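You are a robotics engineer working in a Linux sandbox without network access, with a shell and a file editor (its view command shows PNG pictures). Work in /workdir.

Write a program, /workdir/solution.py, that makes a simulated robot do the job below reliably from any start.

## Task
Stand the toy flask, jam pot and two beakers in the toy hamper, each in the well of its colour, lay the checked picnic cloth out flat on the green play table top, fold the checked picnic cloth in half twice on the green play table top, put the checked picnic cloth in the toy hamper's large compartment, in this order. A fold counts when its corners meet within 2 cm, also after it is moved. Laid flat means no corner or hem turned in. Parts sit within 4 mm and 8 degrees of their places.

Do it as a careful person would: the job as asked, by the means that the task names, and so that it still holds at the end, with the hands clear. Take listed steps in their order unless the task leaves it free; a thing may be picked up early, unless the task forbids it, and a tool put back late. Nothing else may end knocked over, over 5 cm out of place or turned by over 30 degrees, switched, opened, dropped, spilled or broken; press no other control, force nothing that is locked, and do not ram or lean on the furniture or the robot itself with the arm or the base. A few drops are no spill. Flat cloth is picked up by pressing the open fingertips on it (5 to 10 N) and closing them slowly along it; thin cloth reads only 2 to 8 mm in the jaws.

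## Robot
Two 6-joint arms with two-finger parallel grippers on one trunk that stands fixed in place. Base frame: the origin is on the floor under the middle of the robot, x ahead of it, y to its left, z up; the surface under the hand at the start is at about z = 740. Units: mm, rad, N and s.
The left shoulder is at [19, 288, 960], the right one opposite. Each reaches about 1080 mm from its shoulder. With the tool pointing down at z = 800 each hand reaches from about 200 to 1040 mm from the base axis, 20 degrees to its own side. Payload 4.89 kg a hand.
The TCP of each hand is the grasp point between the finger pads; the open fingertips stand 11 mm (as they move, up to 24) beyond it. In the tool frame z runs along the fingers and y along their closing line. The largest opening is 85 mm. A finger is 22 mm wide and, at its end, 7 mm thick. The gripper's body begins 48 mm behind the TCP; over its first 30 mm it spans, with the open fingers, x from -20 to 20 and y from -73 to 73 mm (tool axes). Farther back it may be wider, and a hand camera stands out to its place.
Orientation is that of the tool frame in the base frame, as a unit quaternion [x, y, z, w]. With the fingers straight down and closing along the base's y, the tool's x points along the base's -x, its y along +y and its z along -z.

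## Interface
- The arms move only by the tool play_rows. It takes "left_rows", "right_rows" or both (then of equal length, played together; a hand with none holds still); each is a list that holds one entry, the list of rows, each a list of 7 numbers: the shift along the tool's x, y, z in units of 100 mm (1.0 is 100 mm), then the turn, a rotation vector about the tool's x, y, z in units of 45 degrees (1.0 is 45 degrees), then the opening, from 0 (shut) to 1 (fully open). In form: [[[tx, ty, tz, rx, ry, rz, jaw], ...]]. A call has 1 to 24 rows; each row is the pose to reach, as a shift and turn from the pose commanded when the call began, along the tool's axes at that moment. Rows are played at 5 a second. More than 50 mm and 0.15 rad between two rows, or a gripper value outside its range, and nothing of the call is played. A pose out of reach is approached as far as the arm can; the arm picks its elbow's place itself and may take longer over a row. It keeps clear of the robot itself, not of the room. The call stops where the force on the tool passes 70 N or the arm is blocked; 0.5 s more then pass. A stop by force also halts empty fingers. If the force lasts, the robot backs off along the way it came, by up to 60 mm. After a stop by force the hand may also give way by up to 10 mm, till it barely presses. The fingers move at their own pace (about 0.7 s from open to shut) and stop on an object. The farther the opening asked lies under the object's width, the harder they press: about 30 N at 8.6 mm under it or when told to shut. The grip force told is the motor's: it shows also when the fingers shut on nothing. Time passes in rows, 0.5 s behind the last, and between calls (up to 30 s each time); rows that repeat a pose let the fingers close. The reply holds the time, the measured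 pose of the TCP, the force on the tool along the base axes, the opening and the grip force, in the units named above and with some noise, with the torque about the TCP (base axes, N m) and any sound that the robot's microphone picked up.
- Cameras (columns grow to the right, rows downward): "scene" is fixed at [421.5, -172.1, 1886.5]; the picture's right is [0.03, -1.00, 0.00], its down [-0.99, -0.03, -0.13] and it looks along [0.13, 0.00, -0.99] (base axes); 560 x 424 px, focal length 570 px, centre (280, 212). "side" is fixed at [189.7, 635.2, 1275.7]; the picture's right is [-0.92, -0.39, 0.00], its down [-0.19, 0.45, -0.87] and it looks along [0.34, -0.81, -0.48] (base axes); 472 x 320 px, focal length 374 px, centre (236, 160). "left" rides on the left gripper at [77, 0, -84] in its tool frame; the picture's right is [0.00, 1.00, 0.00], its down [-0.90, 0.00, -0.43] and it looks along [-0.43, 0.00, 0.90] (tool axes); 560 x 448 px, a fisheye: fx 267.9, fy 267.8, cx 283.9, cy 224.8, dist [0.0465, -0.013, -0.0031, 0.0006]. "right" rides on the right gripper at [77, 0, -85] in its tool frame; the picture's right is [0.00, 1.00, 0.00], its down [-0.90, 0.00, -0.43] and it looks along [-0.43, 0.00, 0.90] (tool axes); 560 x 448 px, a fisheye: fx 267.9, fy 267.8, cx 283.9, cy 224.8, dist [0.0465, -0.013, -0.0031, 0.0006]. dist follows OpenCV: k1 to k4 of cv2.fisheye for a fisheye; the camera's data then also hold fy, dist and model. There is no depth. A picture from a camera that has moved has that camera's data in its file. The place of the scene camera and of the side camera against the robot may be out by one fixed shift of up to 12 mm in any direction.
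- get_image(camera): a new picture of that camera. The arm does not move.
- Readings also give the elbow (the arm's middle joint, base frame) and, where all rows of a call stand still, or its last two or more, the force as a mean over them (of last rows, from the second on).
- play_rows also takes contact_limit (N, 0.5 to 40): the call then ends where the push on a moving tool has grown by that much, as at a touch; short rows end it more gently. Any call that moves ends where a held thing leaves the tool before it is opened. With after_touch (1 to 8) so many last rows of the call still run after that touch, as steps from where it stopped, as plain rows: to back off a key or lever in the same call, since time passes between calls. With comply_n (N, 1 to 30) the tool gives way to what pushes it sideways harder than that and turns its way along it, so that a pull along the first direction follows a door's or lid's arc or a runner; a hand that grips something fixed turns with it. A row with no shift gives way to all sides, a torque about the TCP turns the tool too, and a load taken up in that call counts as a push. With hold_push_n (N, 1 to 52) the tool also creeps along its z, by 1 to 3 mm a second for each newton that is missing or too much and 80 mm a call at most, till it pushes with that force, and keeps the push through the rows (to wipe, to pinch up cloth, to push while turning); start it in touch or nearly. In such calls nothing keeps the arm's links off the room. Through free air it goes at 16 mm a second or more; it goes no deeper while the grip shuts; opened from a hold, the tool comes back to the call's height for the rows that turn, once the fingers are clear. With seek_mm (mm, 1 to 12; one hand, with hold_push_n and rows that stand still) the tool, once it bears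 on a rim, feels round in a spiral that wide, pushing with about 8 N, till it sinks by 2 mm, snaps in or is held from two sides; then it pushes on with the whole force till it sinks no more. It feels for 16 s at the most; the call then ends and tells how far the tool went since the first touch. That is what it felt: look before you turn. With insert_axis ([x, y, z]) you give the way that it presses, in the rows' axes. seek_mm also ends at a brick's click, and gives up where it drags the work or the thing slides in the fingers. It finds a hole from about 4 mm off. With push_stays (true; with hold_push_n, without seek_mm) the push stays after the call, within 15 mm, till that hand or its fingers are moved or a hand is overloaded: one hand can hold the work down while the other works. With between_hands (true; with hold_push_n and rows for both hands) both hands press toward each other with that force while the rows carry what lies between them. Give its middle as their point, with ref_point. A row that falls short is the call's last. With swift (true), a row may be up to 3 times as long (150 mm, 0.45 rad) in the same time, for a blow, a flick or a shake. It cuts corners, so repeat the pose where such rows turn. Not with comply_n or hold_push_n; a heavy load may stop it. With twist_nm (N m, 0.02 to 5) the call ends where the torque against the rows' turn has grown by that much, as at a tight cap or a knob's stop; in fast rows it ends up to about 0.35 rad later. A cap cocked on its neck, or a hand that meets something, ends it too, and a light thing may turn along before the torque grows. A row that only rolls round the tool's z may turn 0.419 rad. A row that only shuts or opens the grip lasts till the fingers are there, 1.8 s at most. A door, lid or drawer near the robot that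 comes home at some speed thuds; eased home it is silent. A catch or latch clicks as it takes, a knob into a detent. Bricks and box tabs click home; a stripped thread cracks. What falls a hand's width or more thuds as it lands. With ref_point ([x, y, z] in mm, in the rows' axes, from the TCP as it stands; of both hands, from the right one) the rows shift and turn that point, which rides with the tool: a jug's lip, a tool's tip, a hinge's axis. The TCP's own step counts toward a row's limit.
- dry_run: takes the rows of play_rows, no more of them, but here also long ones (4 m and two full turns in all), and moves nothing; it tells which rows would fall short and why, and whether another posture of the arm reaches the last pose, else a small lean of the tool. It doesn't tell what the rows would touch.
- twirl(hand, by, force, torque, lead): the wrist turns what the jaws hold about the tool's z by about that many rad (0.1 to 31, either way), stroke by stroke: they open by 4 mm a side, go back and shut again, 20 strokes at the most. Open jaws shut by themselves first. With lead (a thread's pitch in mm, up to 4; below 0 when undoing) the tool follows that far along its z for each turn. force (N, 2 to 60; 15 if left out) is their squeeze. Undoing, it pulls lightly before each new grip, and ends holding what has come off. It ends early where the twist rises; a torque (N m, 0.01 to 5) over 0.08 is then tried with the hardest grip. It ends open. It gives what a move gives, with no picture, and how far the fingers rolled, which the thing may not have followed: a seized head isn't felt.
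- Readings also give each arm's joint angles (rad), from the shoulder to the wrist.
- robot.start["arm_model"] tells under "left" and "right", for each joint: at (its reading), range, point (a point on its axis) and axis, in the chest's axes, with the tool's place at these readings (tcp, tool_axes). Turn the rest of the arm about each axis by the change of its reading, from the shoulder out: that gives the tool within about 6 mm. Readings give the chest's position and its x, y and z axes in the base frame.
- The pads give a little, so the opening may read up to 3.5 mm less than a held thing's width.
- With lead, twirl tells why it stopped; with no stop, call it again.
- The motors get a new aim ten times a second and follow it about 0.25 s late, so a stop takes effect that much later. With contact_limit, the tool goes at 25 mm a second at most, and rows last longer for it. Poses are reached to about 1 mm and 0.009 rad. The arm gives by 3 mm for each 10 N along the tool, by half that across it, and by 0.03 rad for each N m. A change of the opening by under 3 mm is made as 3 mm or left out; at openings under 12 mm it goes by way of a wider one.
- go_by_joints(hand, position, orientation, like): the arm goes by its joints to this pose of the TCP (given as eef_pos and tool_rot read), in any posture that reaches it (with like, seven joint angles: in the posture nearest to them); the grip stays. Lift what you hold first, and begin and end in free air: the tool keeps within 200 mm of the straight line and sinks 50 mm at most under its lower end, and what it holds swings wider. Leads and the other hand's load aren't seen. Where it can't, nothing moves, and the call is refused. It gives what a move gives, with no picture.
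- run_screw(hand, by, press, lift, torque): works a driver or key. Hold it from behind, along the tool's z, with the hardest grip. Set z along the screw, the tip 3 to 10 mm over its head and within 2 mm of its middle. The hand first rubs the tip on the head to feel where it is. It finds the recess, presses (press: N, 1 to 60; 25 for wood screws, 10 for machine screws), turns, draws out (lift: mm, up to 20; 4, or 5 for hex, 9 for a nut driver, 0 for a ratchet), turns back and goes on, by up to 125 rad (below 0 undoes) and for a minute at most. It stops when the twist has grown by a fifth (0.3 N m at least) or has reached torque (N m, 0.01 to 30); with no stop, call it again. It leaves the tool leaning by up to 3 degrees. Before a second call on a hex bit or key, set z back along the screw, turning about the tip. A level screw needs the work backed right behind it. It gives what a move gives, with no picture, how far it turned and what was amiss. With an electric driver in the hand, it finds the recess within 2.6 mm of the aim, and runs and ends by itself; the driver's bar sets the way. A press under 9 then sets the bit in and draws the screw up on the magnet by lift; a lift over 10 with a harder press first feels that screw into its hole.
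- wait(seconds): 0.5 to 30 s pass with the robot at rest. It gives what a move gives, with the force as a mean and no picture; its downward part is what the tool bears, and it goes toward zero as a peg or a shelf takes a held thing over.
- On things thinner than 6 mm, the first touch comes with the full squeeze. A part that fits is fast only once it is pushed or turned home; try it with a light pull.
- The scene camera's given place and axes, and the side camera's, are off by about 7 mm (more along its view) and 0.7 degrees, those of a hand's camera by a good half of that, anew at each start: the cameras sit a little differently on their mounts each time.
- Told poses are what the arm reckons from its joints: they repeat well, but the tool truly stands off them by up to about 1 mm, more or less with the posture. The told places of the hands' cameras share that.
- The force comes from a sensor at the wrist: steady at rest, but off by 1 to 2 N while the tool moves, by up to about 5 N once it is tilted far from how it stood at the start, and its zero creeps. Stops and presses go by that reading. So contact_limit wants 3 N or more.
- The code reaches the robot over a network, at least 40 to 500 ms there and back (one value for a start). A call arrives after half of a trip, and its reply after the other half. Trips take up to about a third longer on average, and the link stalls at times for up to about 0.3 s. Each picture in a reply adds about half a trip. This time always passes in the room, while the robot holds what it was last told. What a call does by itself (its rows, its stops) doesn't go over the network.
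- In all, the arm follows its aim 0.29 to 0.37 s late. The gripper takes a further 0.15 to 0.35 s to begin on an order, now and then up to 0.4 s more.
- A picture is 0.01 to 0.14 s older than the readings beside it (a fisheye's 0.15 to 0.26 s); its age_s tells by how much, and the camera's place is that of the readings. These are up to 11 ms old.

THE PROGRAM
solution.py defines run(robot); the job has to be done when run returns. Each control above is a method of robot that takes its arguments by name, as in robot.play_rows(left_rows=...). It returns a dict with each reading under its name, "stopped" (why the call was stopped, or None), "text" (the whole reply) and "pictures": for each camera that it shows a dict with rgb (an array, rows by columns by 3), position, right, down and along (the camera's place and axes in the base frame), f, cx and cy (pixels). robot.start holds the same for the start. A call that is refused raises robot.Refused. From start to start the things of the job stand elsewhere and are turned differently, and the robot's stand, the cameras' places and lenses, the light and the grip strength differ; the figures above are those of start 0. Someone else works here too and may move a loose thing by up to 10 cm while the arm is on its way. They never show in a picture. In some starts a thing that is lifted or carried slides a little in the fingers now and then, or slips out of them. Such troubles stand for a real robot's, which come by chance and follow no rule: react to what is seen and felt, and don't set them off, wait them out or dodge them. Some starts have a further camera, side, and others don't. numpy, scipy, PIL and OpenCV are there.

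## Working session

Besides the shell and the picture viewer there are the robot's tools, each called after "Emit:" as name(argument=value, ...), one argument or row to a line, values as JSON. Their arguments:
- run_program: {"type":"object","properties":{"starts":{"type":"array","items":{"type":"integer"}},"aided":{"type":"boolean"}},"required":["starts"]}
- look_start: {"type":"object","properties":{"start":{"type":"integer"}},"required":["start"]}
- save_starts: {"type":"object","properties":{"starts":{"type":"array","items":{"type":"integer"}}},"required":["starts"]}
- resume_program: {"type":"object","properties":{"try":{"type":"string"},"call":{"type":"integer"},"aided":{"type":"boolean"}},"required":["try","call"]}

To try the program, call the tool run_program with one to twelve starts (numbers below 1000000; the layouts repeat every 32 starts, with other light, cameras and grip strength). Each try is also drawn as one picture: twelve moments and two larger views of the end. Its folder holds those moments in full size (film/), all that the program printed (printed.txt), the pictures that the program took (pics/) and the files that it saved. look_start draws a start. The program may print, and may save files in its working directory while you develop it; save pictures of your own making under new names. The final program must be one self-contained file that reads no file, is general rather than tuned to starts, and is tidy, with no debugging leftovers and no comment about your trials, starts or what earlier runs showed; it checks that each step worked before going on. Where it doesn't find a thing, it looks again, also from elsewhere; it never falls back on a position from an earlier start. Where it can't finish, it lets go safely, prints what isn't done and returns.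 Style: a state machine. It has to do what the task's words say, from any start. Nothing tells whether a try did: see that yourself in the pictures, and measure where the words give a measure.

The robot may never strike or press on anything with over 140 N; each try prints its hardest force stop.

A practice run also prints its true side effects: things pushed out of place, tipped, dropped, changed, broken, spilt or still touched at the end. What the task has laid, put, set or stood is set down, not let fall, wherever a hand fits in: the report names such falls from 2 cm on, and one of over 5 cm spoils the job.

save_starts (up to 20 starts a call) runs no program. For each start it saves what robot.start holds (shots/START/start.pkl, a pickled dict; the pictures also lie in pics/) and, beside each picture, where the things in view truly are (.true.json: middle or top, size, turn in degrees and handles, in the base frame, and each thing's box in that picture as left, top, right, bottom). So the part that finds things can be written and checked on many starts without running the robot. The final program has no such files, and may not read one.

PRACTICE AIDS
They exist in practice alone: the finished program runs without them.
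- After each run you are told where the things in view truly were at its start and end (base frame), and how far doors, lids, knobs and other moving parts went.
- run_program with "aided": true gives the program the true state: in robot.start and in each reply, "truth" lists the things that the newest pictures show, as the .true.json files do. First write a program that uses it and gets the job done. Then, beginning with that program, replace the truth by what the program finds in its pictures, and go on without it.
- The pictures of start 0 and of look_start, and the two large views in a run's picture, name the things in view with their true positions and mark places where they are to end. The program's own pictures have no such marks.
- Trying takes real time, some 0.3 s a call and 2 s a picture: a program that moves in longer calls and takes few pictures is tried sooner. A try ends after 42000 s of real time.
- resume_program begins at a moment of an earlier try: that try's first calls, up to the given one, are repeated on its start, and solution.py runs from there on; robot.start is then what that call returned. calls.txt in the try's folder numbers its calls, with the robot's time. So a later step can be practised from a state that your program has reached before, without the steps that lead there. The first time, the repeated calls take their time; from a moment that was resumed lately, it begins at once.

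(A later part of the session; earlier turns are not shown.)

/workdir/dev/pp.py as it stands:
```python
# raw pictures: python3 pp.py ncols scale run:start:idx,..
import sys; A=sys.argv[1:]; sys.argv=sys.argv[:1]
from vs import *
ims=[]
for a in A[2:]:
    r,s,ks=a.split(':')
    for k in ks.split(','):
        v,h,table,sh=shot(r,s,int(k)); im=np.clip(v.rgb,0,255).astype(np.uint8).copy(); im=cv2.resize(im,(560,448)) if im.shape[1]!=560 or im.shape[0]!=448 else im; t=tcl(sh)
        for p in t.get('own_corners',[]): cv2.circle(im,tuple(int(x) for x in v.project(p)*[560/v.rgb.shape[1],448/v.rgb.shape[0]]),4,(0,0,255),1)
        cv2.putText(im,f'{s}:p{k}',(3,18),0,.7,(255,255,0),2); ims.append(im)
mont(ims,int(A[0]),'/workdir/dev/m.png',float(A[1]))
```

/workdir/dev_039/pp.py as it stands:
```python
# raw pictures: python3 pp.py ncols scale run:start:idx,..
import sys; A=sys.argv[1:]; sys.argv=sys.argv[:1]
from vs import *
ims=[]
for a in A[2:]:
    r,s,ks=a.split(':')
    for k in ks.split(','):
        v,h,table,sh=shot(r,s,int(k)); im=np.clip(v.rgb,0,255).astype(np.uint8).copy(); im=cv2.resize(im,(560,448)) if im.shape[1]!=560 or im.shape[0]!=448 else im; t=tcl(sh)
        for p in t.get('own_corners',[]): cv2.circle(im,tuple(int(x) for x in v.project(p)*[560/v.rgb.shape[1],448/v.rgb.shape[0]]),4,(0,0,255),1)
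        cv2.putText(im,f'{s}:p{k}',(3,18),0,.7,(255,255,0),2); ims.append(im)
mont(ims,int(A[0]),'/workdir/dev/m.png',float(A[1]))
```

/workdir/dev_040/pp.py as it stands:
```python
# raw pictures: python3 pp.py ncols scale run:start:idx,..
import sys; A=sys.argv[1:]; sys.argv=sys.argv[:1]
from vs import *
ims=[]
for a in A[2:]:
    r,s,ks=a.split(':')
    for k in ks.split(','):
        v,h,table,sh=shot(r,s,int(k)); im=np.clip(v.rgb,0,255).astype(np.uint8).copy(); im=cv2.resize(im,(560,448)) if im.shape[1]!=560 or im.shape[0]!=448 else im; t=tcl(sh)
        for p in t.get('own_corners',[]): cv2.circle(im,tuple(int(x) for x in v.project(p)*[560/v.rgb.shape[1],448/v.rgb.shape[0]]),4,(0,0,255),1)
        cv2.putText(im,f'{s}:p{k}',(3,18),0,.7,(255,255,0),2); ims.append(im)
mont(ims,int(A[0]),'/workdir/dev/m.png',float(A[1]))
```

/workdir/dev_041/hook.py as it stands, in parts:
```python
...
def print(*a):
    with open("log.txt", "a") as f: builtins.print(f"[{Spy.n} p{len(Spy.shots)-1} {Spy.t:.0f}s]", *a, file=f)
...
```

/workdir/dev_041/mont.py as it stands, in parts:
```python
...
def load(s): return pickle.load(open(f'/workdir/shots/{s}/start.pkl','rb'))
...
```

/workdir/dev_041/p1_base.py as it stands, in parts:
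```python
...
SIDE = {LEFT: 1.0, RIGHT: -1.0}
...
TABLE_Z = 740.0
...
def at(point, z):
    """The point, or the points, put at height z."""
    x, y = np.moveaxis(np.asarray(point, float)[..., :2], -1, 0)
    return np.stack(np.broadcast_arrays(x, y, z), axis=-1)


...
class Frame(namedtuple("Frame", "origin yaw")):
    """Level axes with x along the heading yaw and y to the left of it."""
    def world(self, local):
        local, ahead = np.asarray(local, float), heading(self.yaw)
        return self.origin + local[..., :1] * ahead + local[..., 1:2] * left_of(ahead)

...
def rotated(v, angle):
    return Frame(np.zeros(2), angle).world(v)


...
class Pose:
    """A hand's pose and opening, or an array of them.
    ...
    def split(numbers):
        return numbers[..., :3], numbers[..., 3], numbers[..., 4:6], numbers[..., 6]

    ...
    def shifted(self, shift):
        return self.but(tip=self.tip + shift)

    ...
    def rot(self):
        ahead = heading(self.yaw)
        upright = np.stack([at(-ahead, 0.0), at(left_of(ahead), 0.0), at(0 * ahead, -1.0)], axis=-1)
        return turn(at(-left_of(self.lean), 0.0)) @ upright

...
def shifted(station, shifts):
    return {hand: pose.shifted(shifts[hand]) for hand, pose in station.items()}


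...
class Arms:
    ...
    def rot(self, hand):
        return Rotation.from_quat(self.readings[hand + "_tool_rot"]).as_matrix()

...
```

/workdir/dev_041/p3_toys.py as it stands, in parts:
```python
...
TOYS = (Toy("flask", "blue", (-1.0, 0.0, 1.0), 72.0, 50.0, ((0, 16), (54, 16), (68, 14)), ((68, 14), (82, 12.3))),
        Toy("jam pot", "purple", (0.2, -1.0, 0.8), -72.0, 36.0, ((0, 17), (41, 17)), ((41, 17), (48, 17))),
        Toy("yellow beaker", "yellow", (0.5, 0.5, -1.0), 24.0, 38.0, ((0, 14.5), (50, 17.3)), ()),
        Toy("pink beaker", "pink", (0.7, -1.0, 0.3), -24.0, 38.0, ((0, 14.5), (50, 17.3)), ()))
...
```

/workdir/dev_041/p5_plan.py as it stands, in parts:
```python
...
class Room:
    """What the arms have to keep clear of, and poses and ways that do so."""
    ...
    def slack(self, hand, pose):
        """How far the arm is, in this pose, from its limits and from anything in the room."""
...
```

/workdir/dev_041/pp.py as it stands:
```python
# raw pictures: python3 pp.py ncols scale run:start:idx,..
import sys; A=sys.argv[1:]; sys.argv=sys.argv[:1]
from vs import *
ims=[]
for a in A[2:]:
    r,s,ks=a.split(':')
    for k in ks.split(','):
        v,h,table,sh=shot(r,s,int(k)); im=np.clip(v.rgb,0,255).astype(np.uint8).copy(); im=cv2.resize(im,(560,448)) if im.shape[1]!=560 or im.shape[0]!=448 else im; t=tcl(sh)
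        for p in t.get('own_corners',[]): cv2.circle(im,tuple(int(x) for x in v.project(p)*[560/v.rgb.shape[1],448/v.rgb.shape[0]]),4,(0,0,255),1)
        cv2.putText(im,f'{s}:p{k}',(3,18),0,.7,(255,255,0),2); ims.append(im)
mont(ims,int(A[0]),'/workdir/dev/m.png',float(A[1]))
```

View /workdir/dev/m.png

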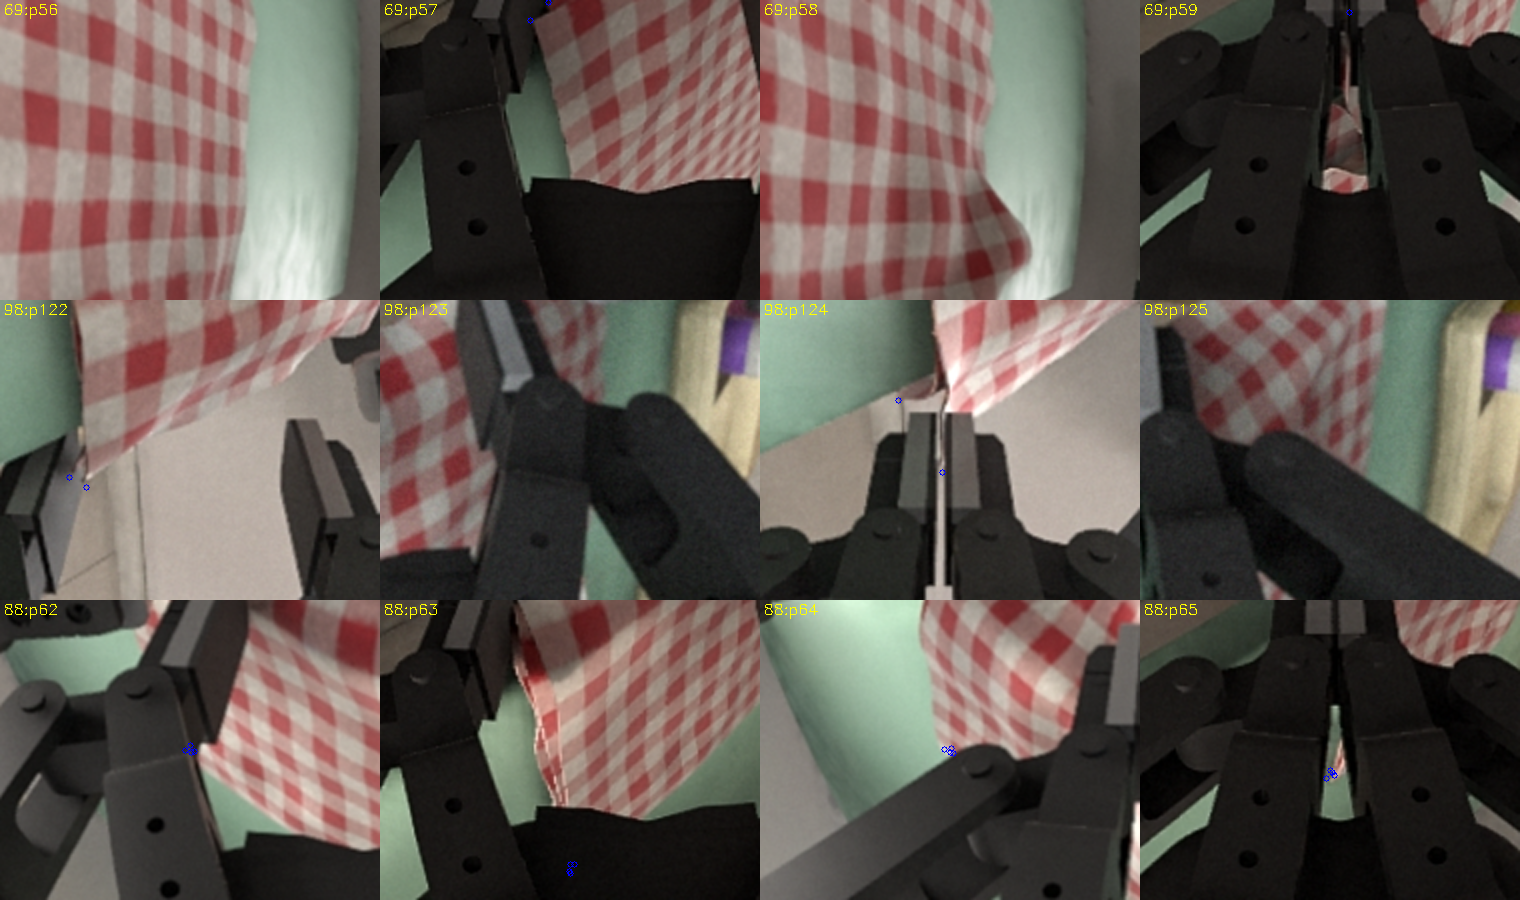

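```bash
cd /workdir/dev; python3 - <<'E'
import json
for t in json.load(open('/workdir/shots/0/pics/000_scene.true.json'))['things']:
    if 'table' in t['name']: print(t)
E
cat > fe.py <<'E'
exec(open('p1_base.py').read()+open('p2_vision.py').read()+open('p3_toys.py').read()+open('p4_cloth.py').read()+open('p5_plan.py').read())
def pose(hand,table,y,lean,asl,flip,op,z):
    p=Pose(at(table.world((-262,y)),TABLE_Z+z),flip+SIDE[hand]*asl,rotated(np.array([0,-SIDE[hand]*lean]),SIDE[hand]*asl),op)
    low=p.tip+p.rot@(0,-np.sign(p.rot[2,1])*op/2,-13*(op/85)**2)
    return p.shifted(p.tip-low)
for hx,hy in ((500,-117),(500,83),(600,-17),(600,83),(650,-167),(700,-17),(800,83),(850,33)):
    h=Frame(np.array([hx,hy],float),0.); T=Frame(h.origin+[75,-268],0.); R=Room(T,h); R.stood=list(TOYS); print(hx,hy)
    for hand in HANDS:
        for y0 in (30,0,-70):
            row=[]
            for lean in (1.2,1.1,1.0,0.9):
                row.append(' '.join('%3d'%max(min(R.slack(hand,pose(hand,T,y0+SIDE[hand]*yy,lean,asl,f,op,z)) for yy,op,z in((85,50,-24),(58,50,-24),(58,0,1))) for f in(0,-np.pi,np.pi)) for asl in (0.6,.4,.22,.1)))
            print('  ',hand[0],'%3d'%y0,' | '.join(row))
E
python3 fe.py
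```

```text
{'name': 'green play table top', 'top': [675.0, -185.0, 740.0], 'size': [810.0, 490.0], 'yaw': 90.0}
500 -117
   l  30 -52 -45 -53 -52 | -52 -26 -26 -24 | -50 -15 -13 -10 | -45 -13  -5  -6
   l   0 -52 -48 -54 -52 | -52 -27 -42 -41 | -49 -18 -36 -37 | -44 -11 -26 -34
   l -70 -52 -54 -60 -72 | -50 -28 -59 -73 | -47 -24 -44 -57 | -41 -11 -37 -55
   r  30 -59  -9   7  -2 | -79 -29   7  -2 | -96 -48  -8  -2 | -110 -64 -26  -3
   r   0 -29  17   7  -2 | -48  -2   7  -2 | -66 -21   6  -2 | -82 -38  -3  -1
   r -70  -5 -28 -41 -45 |   5 -16 -28 -32 |   3  -2 -13 -17 | -14  13   3  -1
500 83
   l  30 -52 -27 -23 -34 | -52 -30  -8 -10 | -52 -31  -2  -2 | -52 -30  -3  -1
   l   0 -52 -25 -35 -45 | -52 -27 -16 -17 | -52 -27   1  -2 | -52 -26   0  -1
   l -70 -52 -30 -52 -50 | -52 -21 -28 -44 | -52 -21 -20 -29 | -51 -20  -7 -23
   r  30 -152 -272 -106 -60 | -154 -235 -110 -76 | -155 -248 -122 -87 | -165 -205 -128 -95
   r   0 -158 -247 -106 -66 | -162 -247 -100 -66 | -168 -279 -113 -80 | -176 -215 -120 -90
   r -70 -375 -164 -95 -73 | -307 -133 -64 -43 | -359 -128 -80 -50 | -287 -139 -93 -65
600 -17
   l  30  17  -9 -34 -46 |  20   0 -15 -17 |  31  16   6  -2 |  34  20   7  -1
   l   0  12 -16 -42 -48 |  15  -6 -19 -19 |  27  12   2  -2 |  34  20   7  -1
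   l -70   2 -28 -52 -50 |   6 -15 -28 -45 |  19   1 -19 -30 |  31  11  -6 -23
   r  30 -66  -8   7  -2 | -79 -22   7  -2 | -86 -32   6  -2 | -88 -38   4  -1
   r   0 -47  10   7  -2 | -61  -5   7  -2 | -70 -17   6  -2 | -75 -25   7  -1
   r -70  -5 -28 -41 -46 | -12 -16 -28 -32 | -24  -2 -13 -17 | -33  13   3  -1
600 83
   l  30  29  20   0 -10 |  28  21   7  -2 |  29  20   6  -2 |  32  20   7  -1
   l   0  31   9 -11 -24 |  30  17   2  -2 |  31  20   6  -2 |  34  20   7  -1
   l -70  17  -9 -34 -46 |  20   0 -15 -21 |  31  16   1  -9 |  34  20   7  -2
   r  30 -134 -62 -19 -26 | -107 -55  -8  -2 | -79 -57 -15  -2 | -78 -55 -17  -1
   r   0 -150 -65 -36 -29 | -131 -51 -12  -2 | -100 -56  -9  -2 | -91 -56 -14  -1
   r -70 -128 -69 -50 -64 | -115 -49 -33 -47 | -96 -32 -17 -30 | -88 -38  -2 -13
650 -167
   l  30   4 -27 -52 -50 |   8 -15 -24 -22 |  21   6   2  -2 |  33  18   7  -1
   l   0   1 -31 -53 -51 |   5 -18 -25 -24 |  18   0 -17 -21 |  30   9  -4 -13
   l -70  -4 -38 -53 -65 |   0 -22 -41 -61 |  14  -8 -31 -41 |  24   3 -20 -37
   r  30  30  20   7  -2 |  36  21   7  -2 |  35  20   6  -2 |  34  20   7  -1
   r   0  34  20   7  -2 |  36  21   7  -2 |  35  20   6  -2 |  34  20   7  -1
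   r -70  -5 -28 -41 -45 |   5 -16 -28 -32 |  17  -2 -13 -17 |  31  13   3  -1
700 -17
   l  30  34   8 -16 -30 |  36  16   0  -6 |  35  20   6  -2 |  34  20   7  -1
   l   0  29   1 -24 -39 |  32  10  -7 -12 |  35  20   6  -2 |  34  20   7  -1
   l -70  17 -12 -39 -48 |  21  -2 -18 -27 |  32  15  -2 -14 |  34  20   7  -7
   r  30  -2   5  -8  -2 |   8  15   7  -2 |  14  20   6  -2 |  20  20   7  -1
   r   0   0  -7 -10  -5 |  10  19   7  -2 |  21  20   6  -2 |  26  20   7  -1
   r -70 -27 -43 -52 -65 | -13 -16 -34 -47 |  17  -2 -17 -28 |  31  13   0 -10
800 83
   l  30  34  20   7  -2 |  36  21   7  -2 |  35  20   6  -2 |  34  20   7  -1
   l   0  34  20   7  -2 |  36  21   7  -2 |  35  20   6  -2 |  34  20   7  -1
   l -70  34  20  -1 -15 |  36  21   7  -2 |  35  20   6  -2 |  34  20   7  -1
   r  30  -5 -20 -36 -45 |   2 -13 -26 -33 |  10  -3 -15 -21 |  20   7  -2  -1
   r   0 -23 -41 -60 -71 | -17 -33 -49 -57 |  -9 -24 -37 -23 |   0 -14  -4  -1
   r -70 -67 -95 -119 -130 | -61 -85 -105 -75 | -55 -75 -51 -60 | -47 -64 -38 -45
850 33
   l  30  34  20   7  -2 |  36  21   7  -2 |  35  20   6  -2 |  34  20   7  -1
   l   0  34  20   7  -3 |  36  21   7  -2 |  35  20   6  -2 |  34  20   7  -1
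   l -70  34  18  -8 -23 |  36  21   7  -2 |  35  20   6  -2 |  34  20   7  -1
   r  30   0 -12 -31 -41 |  12  -4 -19 -27 |  21   5  -7  -2 |  31  16   7  -1
   r   0 -14 -35 -56 -67 |  -7 -26 -43 -52 |   0 -16 -31  -2 |   9  -5   7  -1
   r -70 -62 -92 -116 -128 | -56 -81 -79 -72 | -48 -70 -47 -56 | -40 -38 -32 -40
```

```bash
cd /workdir/dev; cat vs.py | head -40; python3 vs.py 7 0.55 230 41:108:25,29,33,38,43,48,52,57,62,69,73,77,82,87 41:143:32,36,41,45,50,54,61,66,72,77,83,89,93,98
```

```text
# survey pictures with perception overlay: python3 vs.py ncols scale half run:start:idx,...
import sys,os; os.system('rm -f /workdir/dev/m.png')
from vc import *
def shot(r,s,k):
    d=f'/workdir/runs/{int(r):03d}_start{s}'; S=pickle.load(open(d+'/shots.pkl','rb'))
    al=sorted(f for f in glob.glob(d+'/pics/*.png') if '/000_' not in f)[-len(S['shots']):]; sh=S['shots'][k]
    v=View(loadpic(al[k]),S['keep'].get('cal',np.array((-2.1,-3.7,-2.1,-.0052,-.0035,.0035))) if sh['cam']=='right' else np.zeros(6)); h=Frame(*S['keep'].get('hamper',(np.array([599.,89]),0.)))
    return v,h,Frame(h.origin+[75,-268],0.),sh
def tcl(sh):
    t=[t for t in sh['truth'] or [] if t['name']=='checked picnic cloth']; return t[0] if t else {}
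if __name__=='__main__':
    ims=[]
    for a in sys.argv[4:]:
        r,s,ks=a.split(':')
        for k in ks.split(','):
            v,h,table,sh=shot(r,s,int(k)); c=Cloth(v,table,h); t=tcl(sh)
            ims.append(draw(v,table,c,int(sys.argv[3]),t.get('own_corners'),f"{s}:p{k} {t.get('lies_open','')} a{c.share:.2f}"))
    mont(ims,int(sys.argv[1]),'/workdir/dev/m.png',float(sys.argv[2]))
```

View /workdir/dev/m.png

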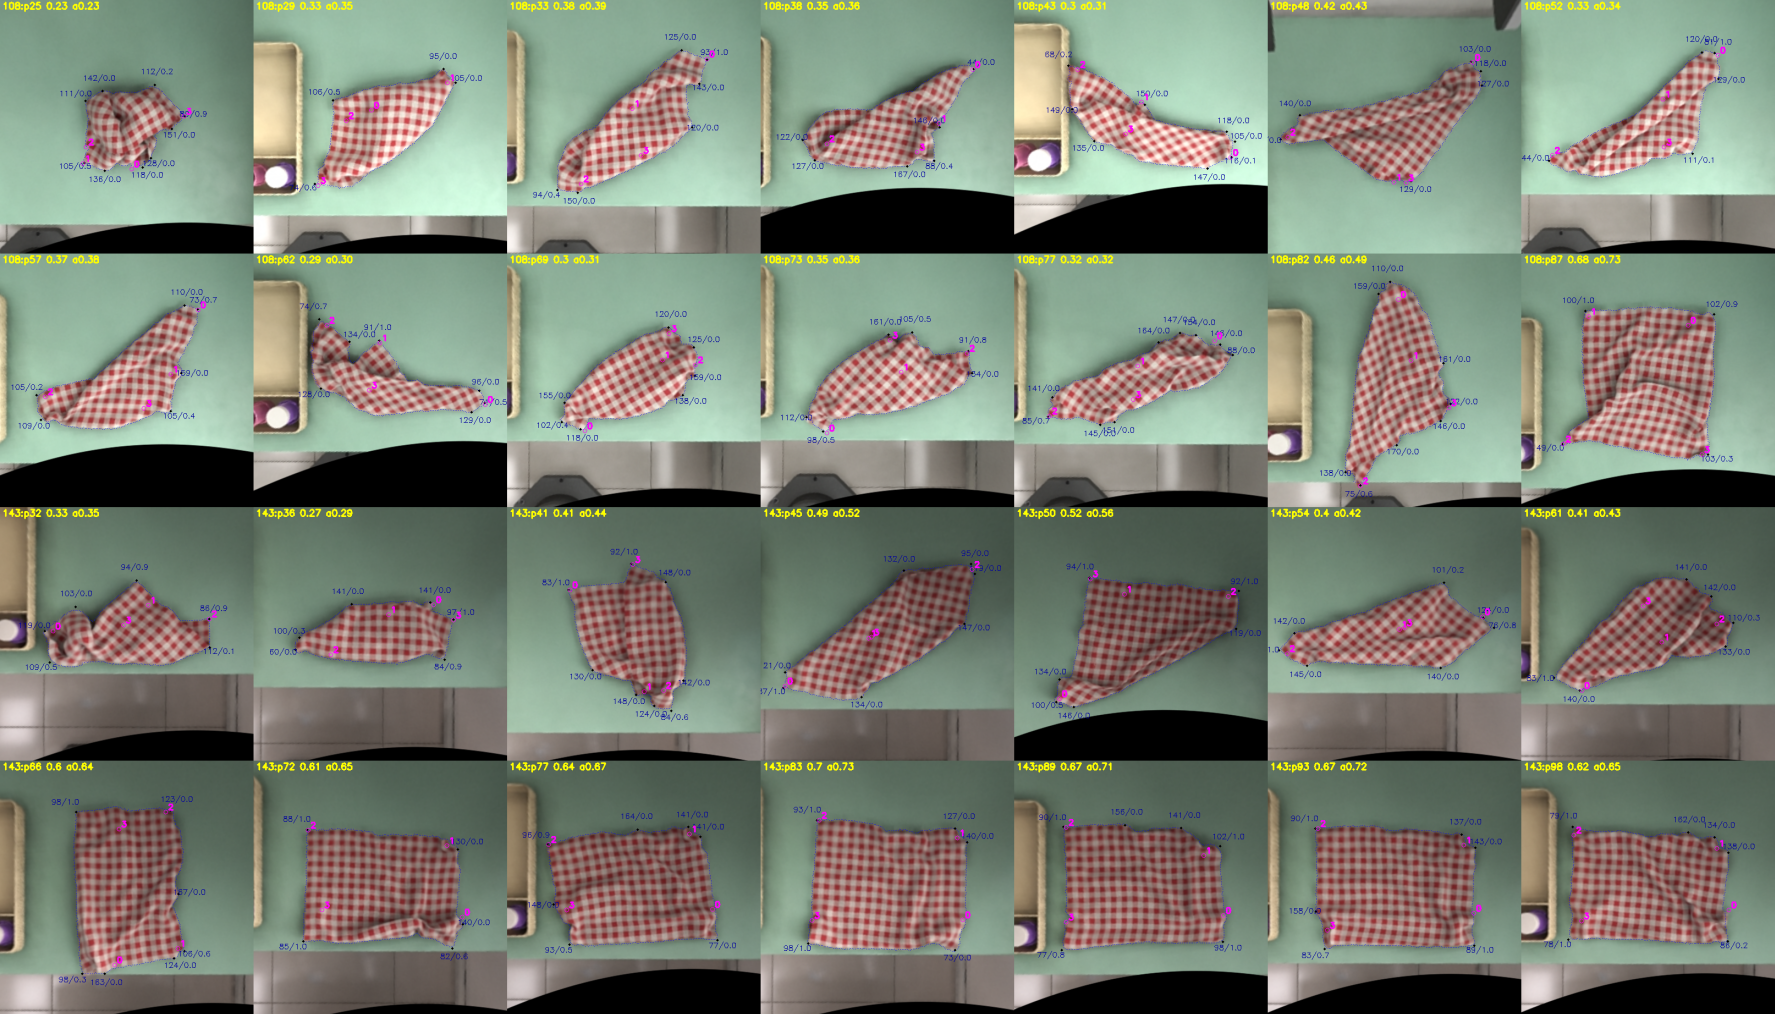

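```bash
cd /workdir/dev; ls ../runs | cut -d_ -f1 | uniq -c | tail -12 | tr '\n' ' '; cat > ls1.py <<'E'
import sys,re,glob,numpy as np,collections
rows=[]
for r in sys.argv[1:]:
  for f in sorted(glob.glob(f'/workdir/runs/{r}_start*/log.txt')):
    s=f.split('start')[1].split('/')[0]; last=None; pend=None; prevk='start'
    for l in open(f):
        w=l.split('] ',1)[-1].split()
        if not w: continue
        if w[0]=='SEE' and 'share' in l:
            sh=float(re.search(r'share (\S+)',l)[1]); sd=np.array(re.search(r'\[([^\]]*)\] unev',l)[1].split(),float); o=re.search(r'open (\S+) top (\S+)',l)
            if pend and o: rows.append(dict(pend,after=float(o[1]),top=float(o[2]))); prevk=pend['k']; pend=None
            last=dict(sh=sh,L=sd.max(),o=float(o[1]) if o else 0)
        if w[0]=='plan': prevk='fold'
        if w[0]=='While': pend=None; prevk='trouble'
        if w[0]=='CHOSE':
            k=re.search(r'\[(.*)\] d (\d+) merit \S+ cost (\S+) swing \S+ lead (\S+) out \[(.*?)\]',l); c=re.findall(r"\('?(.)'?, (\d+), ([\d.]+)\)",k[1])
            ids=[x[0] for x in c]; t=sum(i!='-' for i in ids)
            pend=dict(last,id=f'{r}:{s}',n=len(c),t=t,sure=[float(x[2]) for x in c],ang=[int(x[1]) for x in c],lead=int(k[4]),k='S' if len(c)==1 else 'P',prev=prevk,diag=t==2 and (int(ids[0])-int(ids[1]))%2==0,d=int(k[2]))
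def show(name,R):
    if len(R)>2: a=np.array([x['after'] for x in R]); print('%-38s n=%3d'%(name,len(R)),np.percentile(a,(10,25,50,75,90)).round(2))
if __name__=='__main__':
  for prev in ('start','fold','trouble','S','P'):
    for t in (0,1): show(f'single prev={prev} true={t}',[x for x in rows if x['n']==1 and x['t']==t and x['prev']==prev])
  for lo,hi in ((0,.33),(.33,.39),(.39,.45),(.45,.52),(.52,.62)):
    for prev in 'SP': show(f'pair share {lo}-{hi} prev={prev}',[x for x in rows if x['n']==2 and lo<=x['sh']<hi and x['prev']==prev])
    show(f'single share {lo}-{hi} prev=S',[x for x in rows if x['n']==1 and lo<=x['sh']<hi and x['prev']=='S'])
  for lo,hi in ((.62,.72),(.72,.85),(.85,1.2)):
    for t in (0,1,2):
      for comb in (0,1): show(f'pair share {lo}-{hi} true={t} lead0={comb}',[x for x in rows if x['n']==2 and lo<=x['sh']<hi and x['t']==t and (abs(x['lead']-7)<10)==comb])
  for t in (0,1,2):
      for comb in (0,1): show(f'pair share<.62 true={t} lead0={comb}',[x for x in rows if x['n']==2 and x['sh']<.62 and x['t']==t and (abs(x['lead']-7)<10)==comb])
E
echo; python3 ls1.py 035 037 039 040 041
```

```text
      1 030       1 031       1 032       1 033       1 034      12 035       1 036      12 037       2 038      12 039      12 040      12 041 
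single prev=start true=0               n= 13 [0.29 0.31 0.34 0.4  0.41]
single prev=start true=1               n= 43 [0.35 0.38 0.42 0.48 0.5 ]
single prev=fold true=0                n= 13 [0.22 0.23 0.26 0.29 0.31]
single prev=fold true=1                n=  3 [0.26 0.27 0.28 0.29 0.29]
single prev=trouble true=0             n= 11 [0.23 0.29 0.33 0.35 0.38]
single prev=trouble true=1             n=  7 [0.35 0.37 0.46 0.5  0.6 ]
single prev=S true=0                   n= 39 [0.25 0.31 0.36 0.4  0.46]
single prev=S true=1                   n= 65 [0.32 0.38 0.44 0.51 0.54]
single prev=P true=0                   n=  6 [0.34 0.4  0.42 0.5  0.54]
single prev=P true=1                   n= 14 [0.34 0.36 0.45 0.49 0.5 ]
pair share 0-0.33 prev=S               n=  4 [0.42 0.45 0.56 0.68 0.71]
single share 0-0.33 prev=S             n= 33 [0.24 0.28 0.33 0.41 0.49]
pair share 0.33-0.39 prev=S            n= 10 [0.36 0.39 0.5  0.63 0.79]
pair share 0.33-0.39 prev=P            n=  3 [0.29 0.3  0.3  0.35 0.38]
single share 0.33-0.39 prev=S          n= 28 [0.32 0.35 0.4  0.43 0.5 ]
pair share 0.39-0.45 prev=S            n= 25 [0.4  0.48 0.64 0.73 0.79]
single share 0.39-0.45 prev=S          n= 22 [0.34 0.37 0.42 0.47 0.52]
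pair share 0.45-0.52 prev=S            n= 31 [0.55 0.66 0.71 0.79 0.83]
pair share 0.45-0.52 prev=P            n=  8 [0.53 0.56 0.71 0.8  0.95]
single share 0.45-0.52 prev=S          n=  9 [0.41 0.47 0.5  0.53 0.53]
pair share 0.52-0.62 prev=S            n= 23 [0.65 0.69 0.73 0.76 0.78]
pair share 0.52-0.62 prev=P            n=  9 [0.49 0.59 0.71 0.89 0.9 ]
single share 0.52-0.62 prev=S          n= 12 [0.44 0.46 0.52 0.54 0.55]
pair share 0.62-0.72 true=0 lead0=0    n=  4 [0.63 0.64 0.64 0.65 0.66]
pair share 0.62-0.72 true=1 lead0=0    n=  6 [0.66 0.72 0.8  0.86 0.89]
pair share 0.62-0.72 true=2 lead0=0    n=  5 [0.9  0.9  0.91 0.91 0.93]
pair share 0.62-0.72 true=2 lead0=1    n=  3 [0.93 0.93 0.93 0.94 0.95]
pair share 0.72-0.85 true=1 lead0=0    n=  3 [0.71 0.78 0.9  0.91 0.92]
pair share 0.72-0.85 true=1 lead0=1    n=  4 [0.76 0.79 0.82 0.88 0.93]
pair share 0.72-0.85 true=2 lead0=0    n= 10 [0.82 0.88 0.94 0.96 0.96]
pair share 0.72-0.85 true=2 lead0=1    n= 19 [0.87 0.9  0.95 0.96 0.97]
pair share 0.85-1.2 true=1 lead0=0     n=  4 [0.91 0.91 0.92 0.92 0.93]
pair share 0.85-1.2 true=1 lead0=1     n=  6 [0.81 0.84 0.86 0.87 0.9 ]
pair share 0.85-1.2 true=2 lead0=0     n= 37 [0.85 0.89 0.92 0.95 0.96]
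pair share 0.85-1.2 true=2 lead0=1     n= 73 [0.89 0.92 0.94 0.95 0.96]
pair share<.62 true=0 lead0=0          n= 21 [0.41 0.48 0.58 0.63 0.68]
pair share<.62 true=0 lead0=1          n=  8 [0.42 0.45 0.5  0.65 0.72]
pair share<.62 true=1 lead0=0          n= 42 [0.43 0.57 0.7  0.77 0.8 ]
pair share<.62 true=1 lead0=1          n= 27 [0.57 0.66 0.72 0.76 0.78]
pair share<.62 true=2 lead0=0          n= 10 [0.46 0.6  0.76 0.89 0.93]
pair share<.62 true=2 lead0=1          n= 13 [0.51 0.54 0.68 0.89 0.93]
```

```bash
cd /workdir/dev; cat hems.py; grep CHOSE ../runs/041_start143/log.txt | sed -n '9,15p' | cut -c1-200; python3 hems.py 41:143:83; cat vc.py | head -12
```

```text
# cost of each hem choice for flat cloths: python3 hems.py run:start:idx,..
import sys; A=sys.argv[1:]; sys.argv=sys.argv[:1]
from vs import *
exec(open('p5_plan.py').read()+open('p6_job.py').read())
_p=print
for a in A:
    r,s,ks=a.split(':')
    for k in map(int,ks.split(',')):
        v,h,table,sh=shot(r,s,k); table=find_near_edge(v,table); c=Cloth(v,table,h)
        job=Job.__new__(Job); job.room=room=Room(table,h); room.stood=list(TOYS); job.cloth=c; job.tried=[]; job.cloth=c; job.visits=Counter(); out=[]; t0=time.time()
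        for promise,cs in job.choices(c,False):
            if len(cs)==2 and promise>1:
                m=(cs[0].point+cs[1].point)/2-c.centre
                out.append('%d: p%.1f d%d '%(np.degrees(bearing(m)),promise,norm(cs[0].point-cs[1].point))+' '.join('c%.1f@%d%s'%(p.cost,np.degrees(p.goal.yaw),'C' if len(p.lay)>6 else '') for p in job.spreading_plans(c,cs)))
        print(s,k,h.origin.round(),table.local(c.centre).round(),' | '.join(out),'%.0fs'%(time.time()-t0))
[227 p61 563s] CHOSE [('-', 83, 1.0), ('-', 159, 0.0)] d 284 merit 0.4 cost 5.3 swing 0.9 lead 89 out [-54, 112] of [('-', 1.0), ('-', 0.3), (0, 0.0)]
[251 p66 623s] CHOSE [('-', 97, 0.4), (1, 110, 0.3)] d 191 merit 0.7 cost 4.6 swing 1.4 lead -90 out [89, -53] of [('-', 1.0), ('-', 0.4), (2, 0.0), (1, 0.7), (1, 0.0)]
[277 p72 695s] CHOSE [('-', 82, 0.5), ('-', 85, 1.0)] d 272 merit 0.8 cost 5.0 swing 0.0 lead -180 out [75, -89] of [('-', 1.0), ('-', 0.5), (2, 1.0), (0, 0.0)]
[302 p77 766s] CHOSE [('-', 84, 0.0), (1, 143, 0.0)] d 212 merit 0.7 cost 5.3 swing -0.3 lead -90 out [73, -59] of [(2, 0.9), ('-', 0.5), (1, 0.0)]
[329 p83 839s] CHOSE [('-', 97, 1.0), ('-', 75, 0.1)] d 268 merit 0.6 cost 5.5 swing 0.0 lead -180 out [82, -90] of [('-', 1.0), (2, 1.0), (1, 0.0)]
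[352 p89 907s] CHOSE [('-', 94, 1.0), ('-', 77, 0.8)] d 293 merit 0.4 cost 7.6 swing -0.1 lead -180 out [83, -101] of [('-', 0.8), (2, 1.0), ('-', 1.0), ('-', 1.0)]
[371 p93 973s] CHOSE [('-', 88, 1.0), ('-', 82, 0.7)] d 272 merit 1.2 cost 4.9 swing -0.0 lead -180 out [95, -86] of [('-', 0.7), ('-', 1.0), (2, 1.0), (1, 0.0)]
143 83 [850.  32.] [-128.  -55.] 85: p2.2 d223 c7.8@44 | -4: p2.1 d273  | 175: p2.1 d272 c9.0@89 c5.6@-90 | 85: p2.1 d224 c7.8@44 | 1: p1.4 d248  | -4: p2.1 d274  16s
# view cloth perception: python3 vc.py ncols scale files...
import sys,glob,pickle,time,json
src=''.join(open('/workdir/dev/'+f).read() for f in ('p1_base.py','p2_vision.py','p3_toys.py','p4_cloth.py')); exec(src)
from geo import loadpic; from mont import mont
def draw(view,table,c,half=230,tc=None,tag=''):
    g=Map(Frame(c.centre,0.),(half,half),1.,742)
    im=np.clip(view.sample([view.rgb],g.points)[0],0,255).astype(np.uint8)[::-1,::-1].copy()
    px=lambda p:tuple(int(round(v)) for v in (2*half-g.cells(p))[::-1])
    for p in c.outline[::3]: cv2.circle(im,px(p),0,(0,0,255),-1)
    for k in c.corners:
        cv2.circle(im,px(k.point),2,(0,0,0),-1)
        cv2.putText(im,'%d/%.1f'%(np.degrees(k.angle),k.sureness),px(k.point-unit(k.sides[0]+k.sides[1])*20+[0,30]),0,.45,(0,0,160),1)
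```

```bash
cd /workdir/dev; python3 pp.py 3 1.0 41:98:63,122 41:105:56 41:48:112,114 41:64:52
```

```text
(no output)
```

View /workdir/dev/m.png

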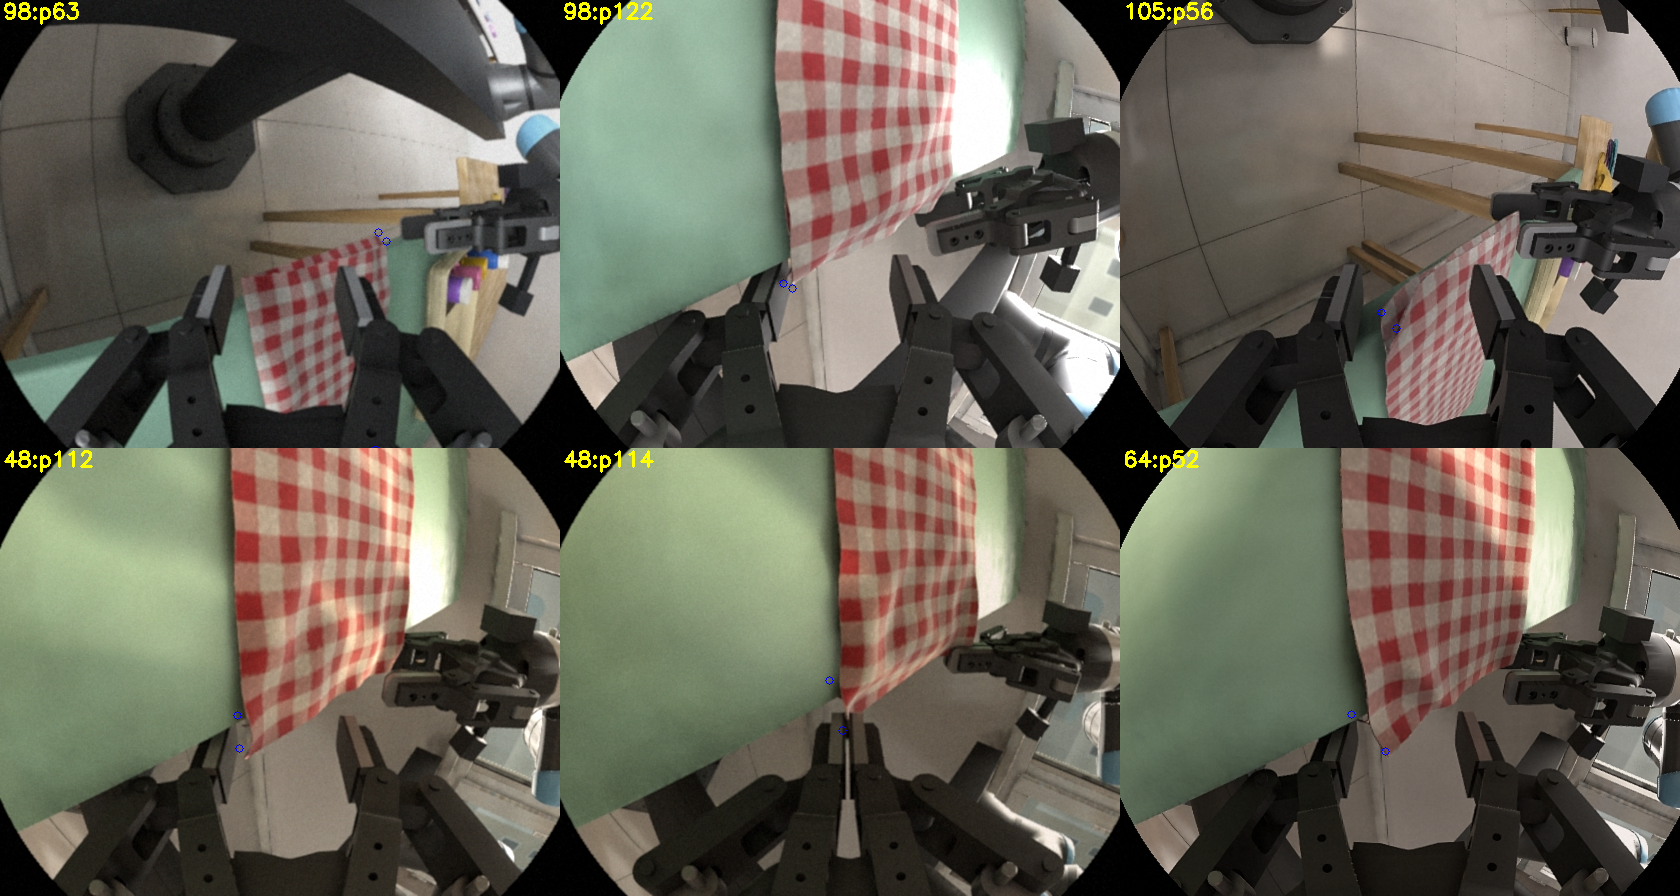

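```bash
cd /workdir; ls shots/15/pics shots/4/pics shots/7/pics shots/20/pics| grep png | tr '\n' ' '; python3 - <<'E'
import cv2,numpy as np,glob
ims=[]
for f in ['start0/pics/000_side.png']+glob.glob('shots/15/pics/000_side.png')+glob.glob('shots/4/pics/000_side.png')+glob.glob('shots/7/pics/000_side.png')+glob.glob('shots/20/pics/000_side.png')+glob.glob('shots/1/pics/000_side.png'):
    im=cv2.imread(f); ims.append(cv2.resize(im,(944,640),interpolation=cv2.INTER_CUBIC))
cv2.imwrite('dev/m.png',np.hstack(ims[-2:]))
E
```

```text
000_left.png 000_right.png 000_scene.png 000_side.png 000_left.png 000_right.png 000_scene.png 000_side.png 000_left.png 000_right.png 000_scene.png 000_side.png 000_left.png 000_right.png 000_scene.png 000_side.png 
```

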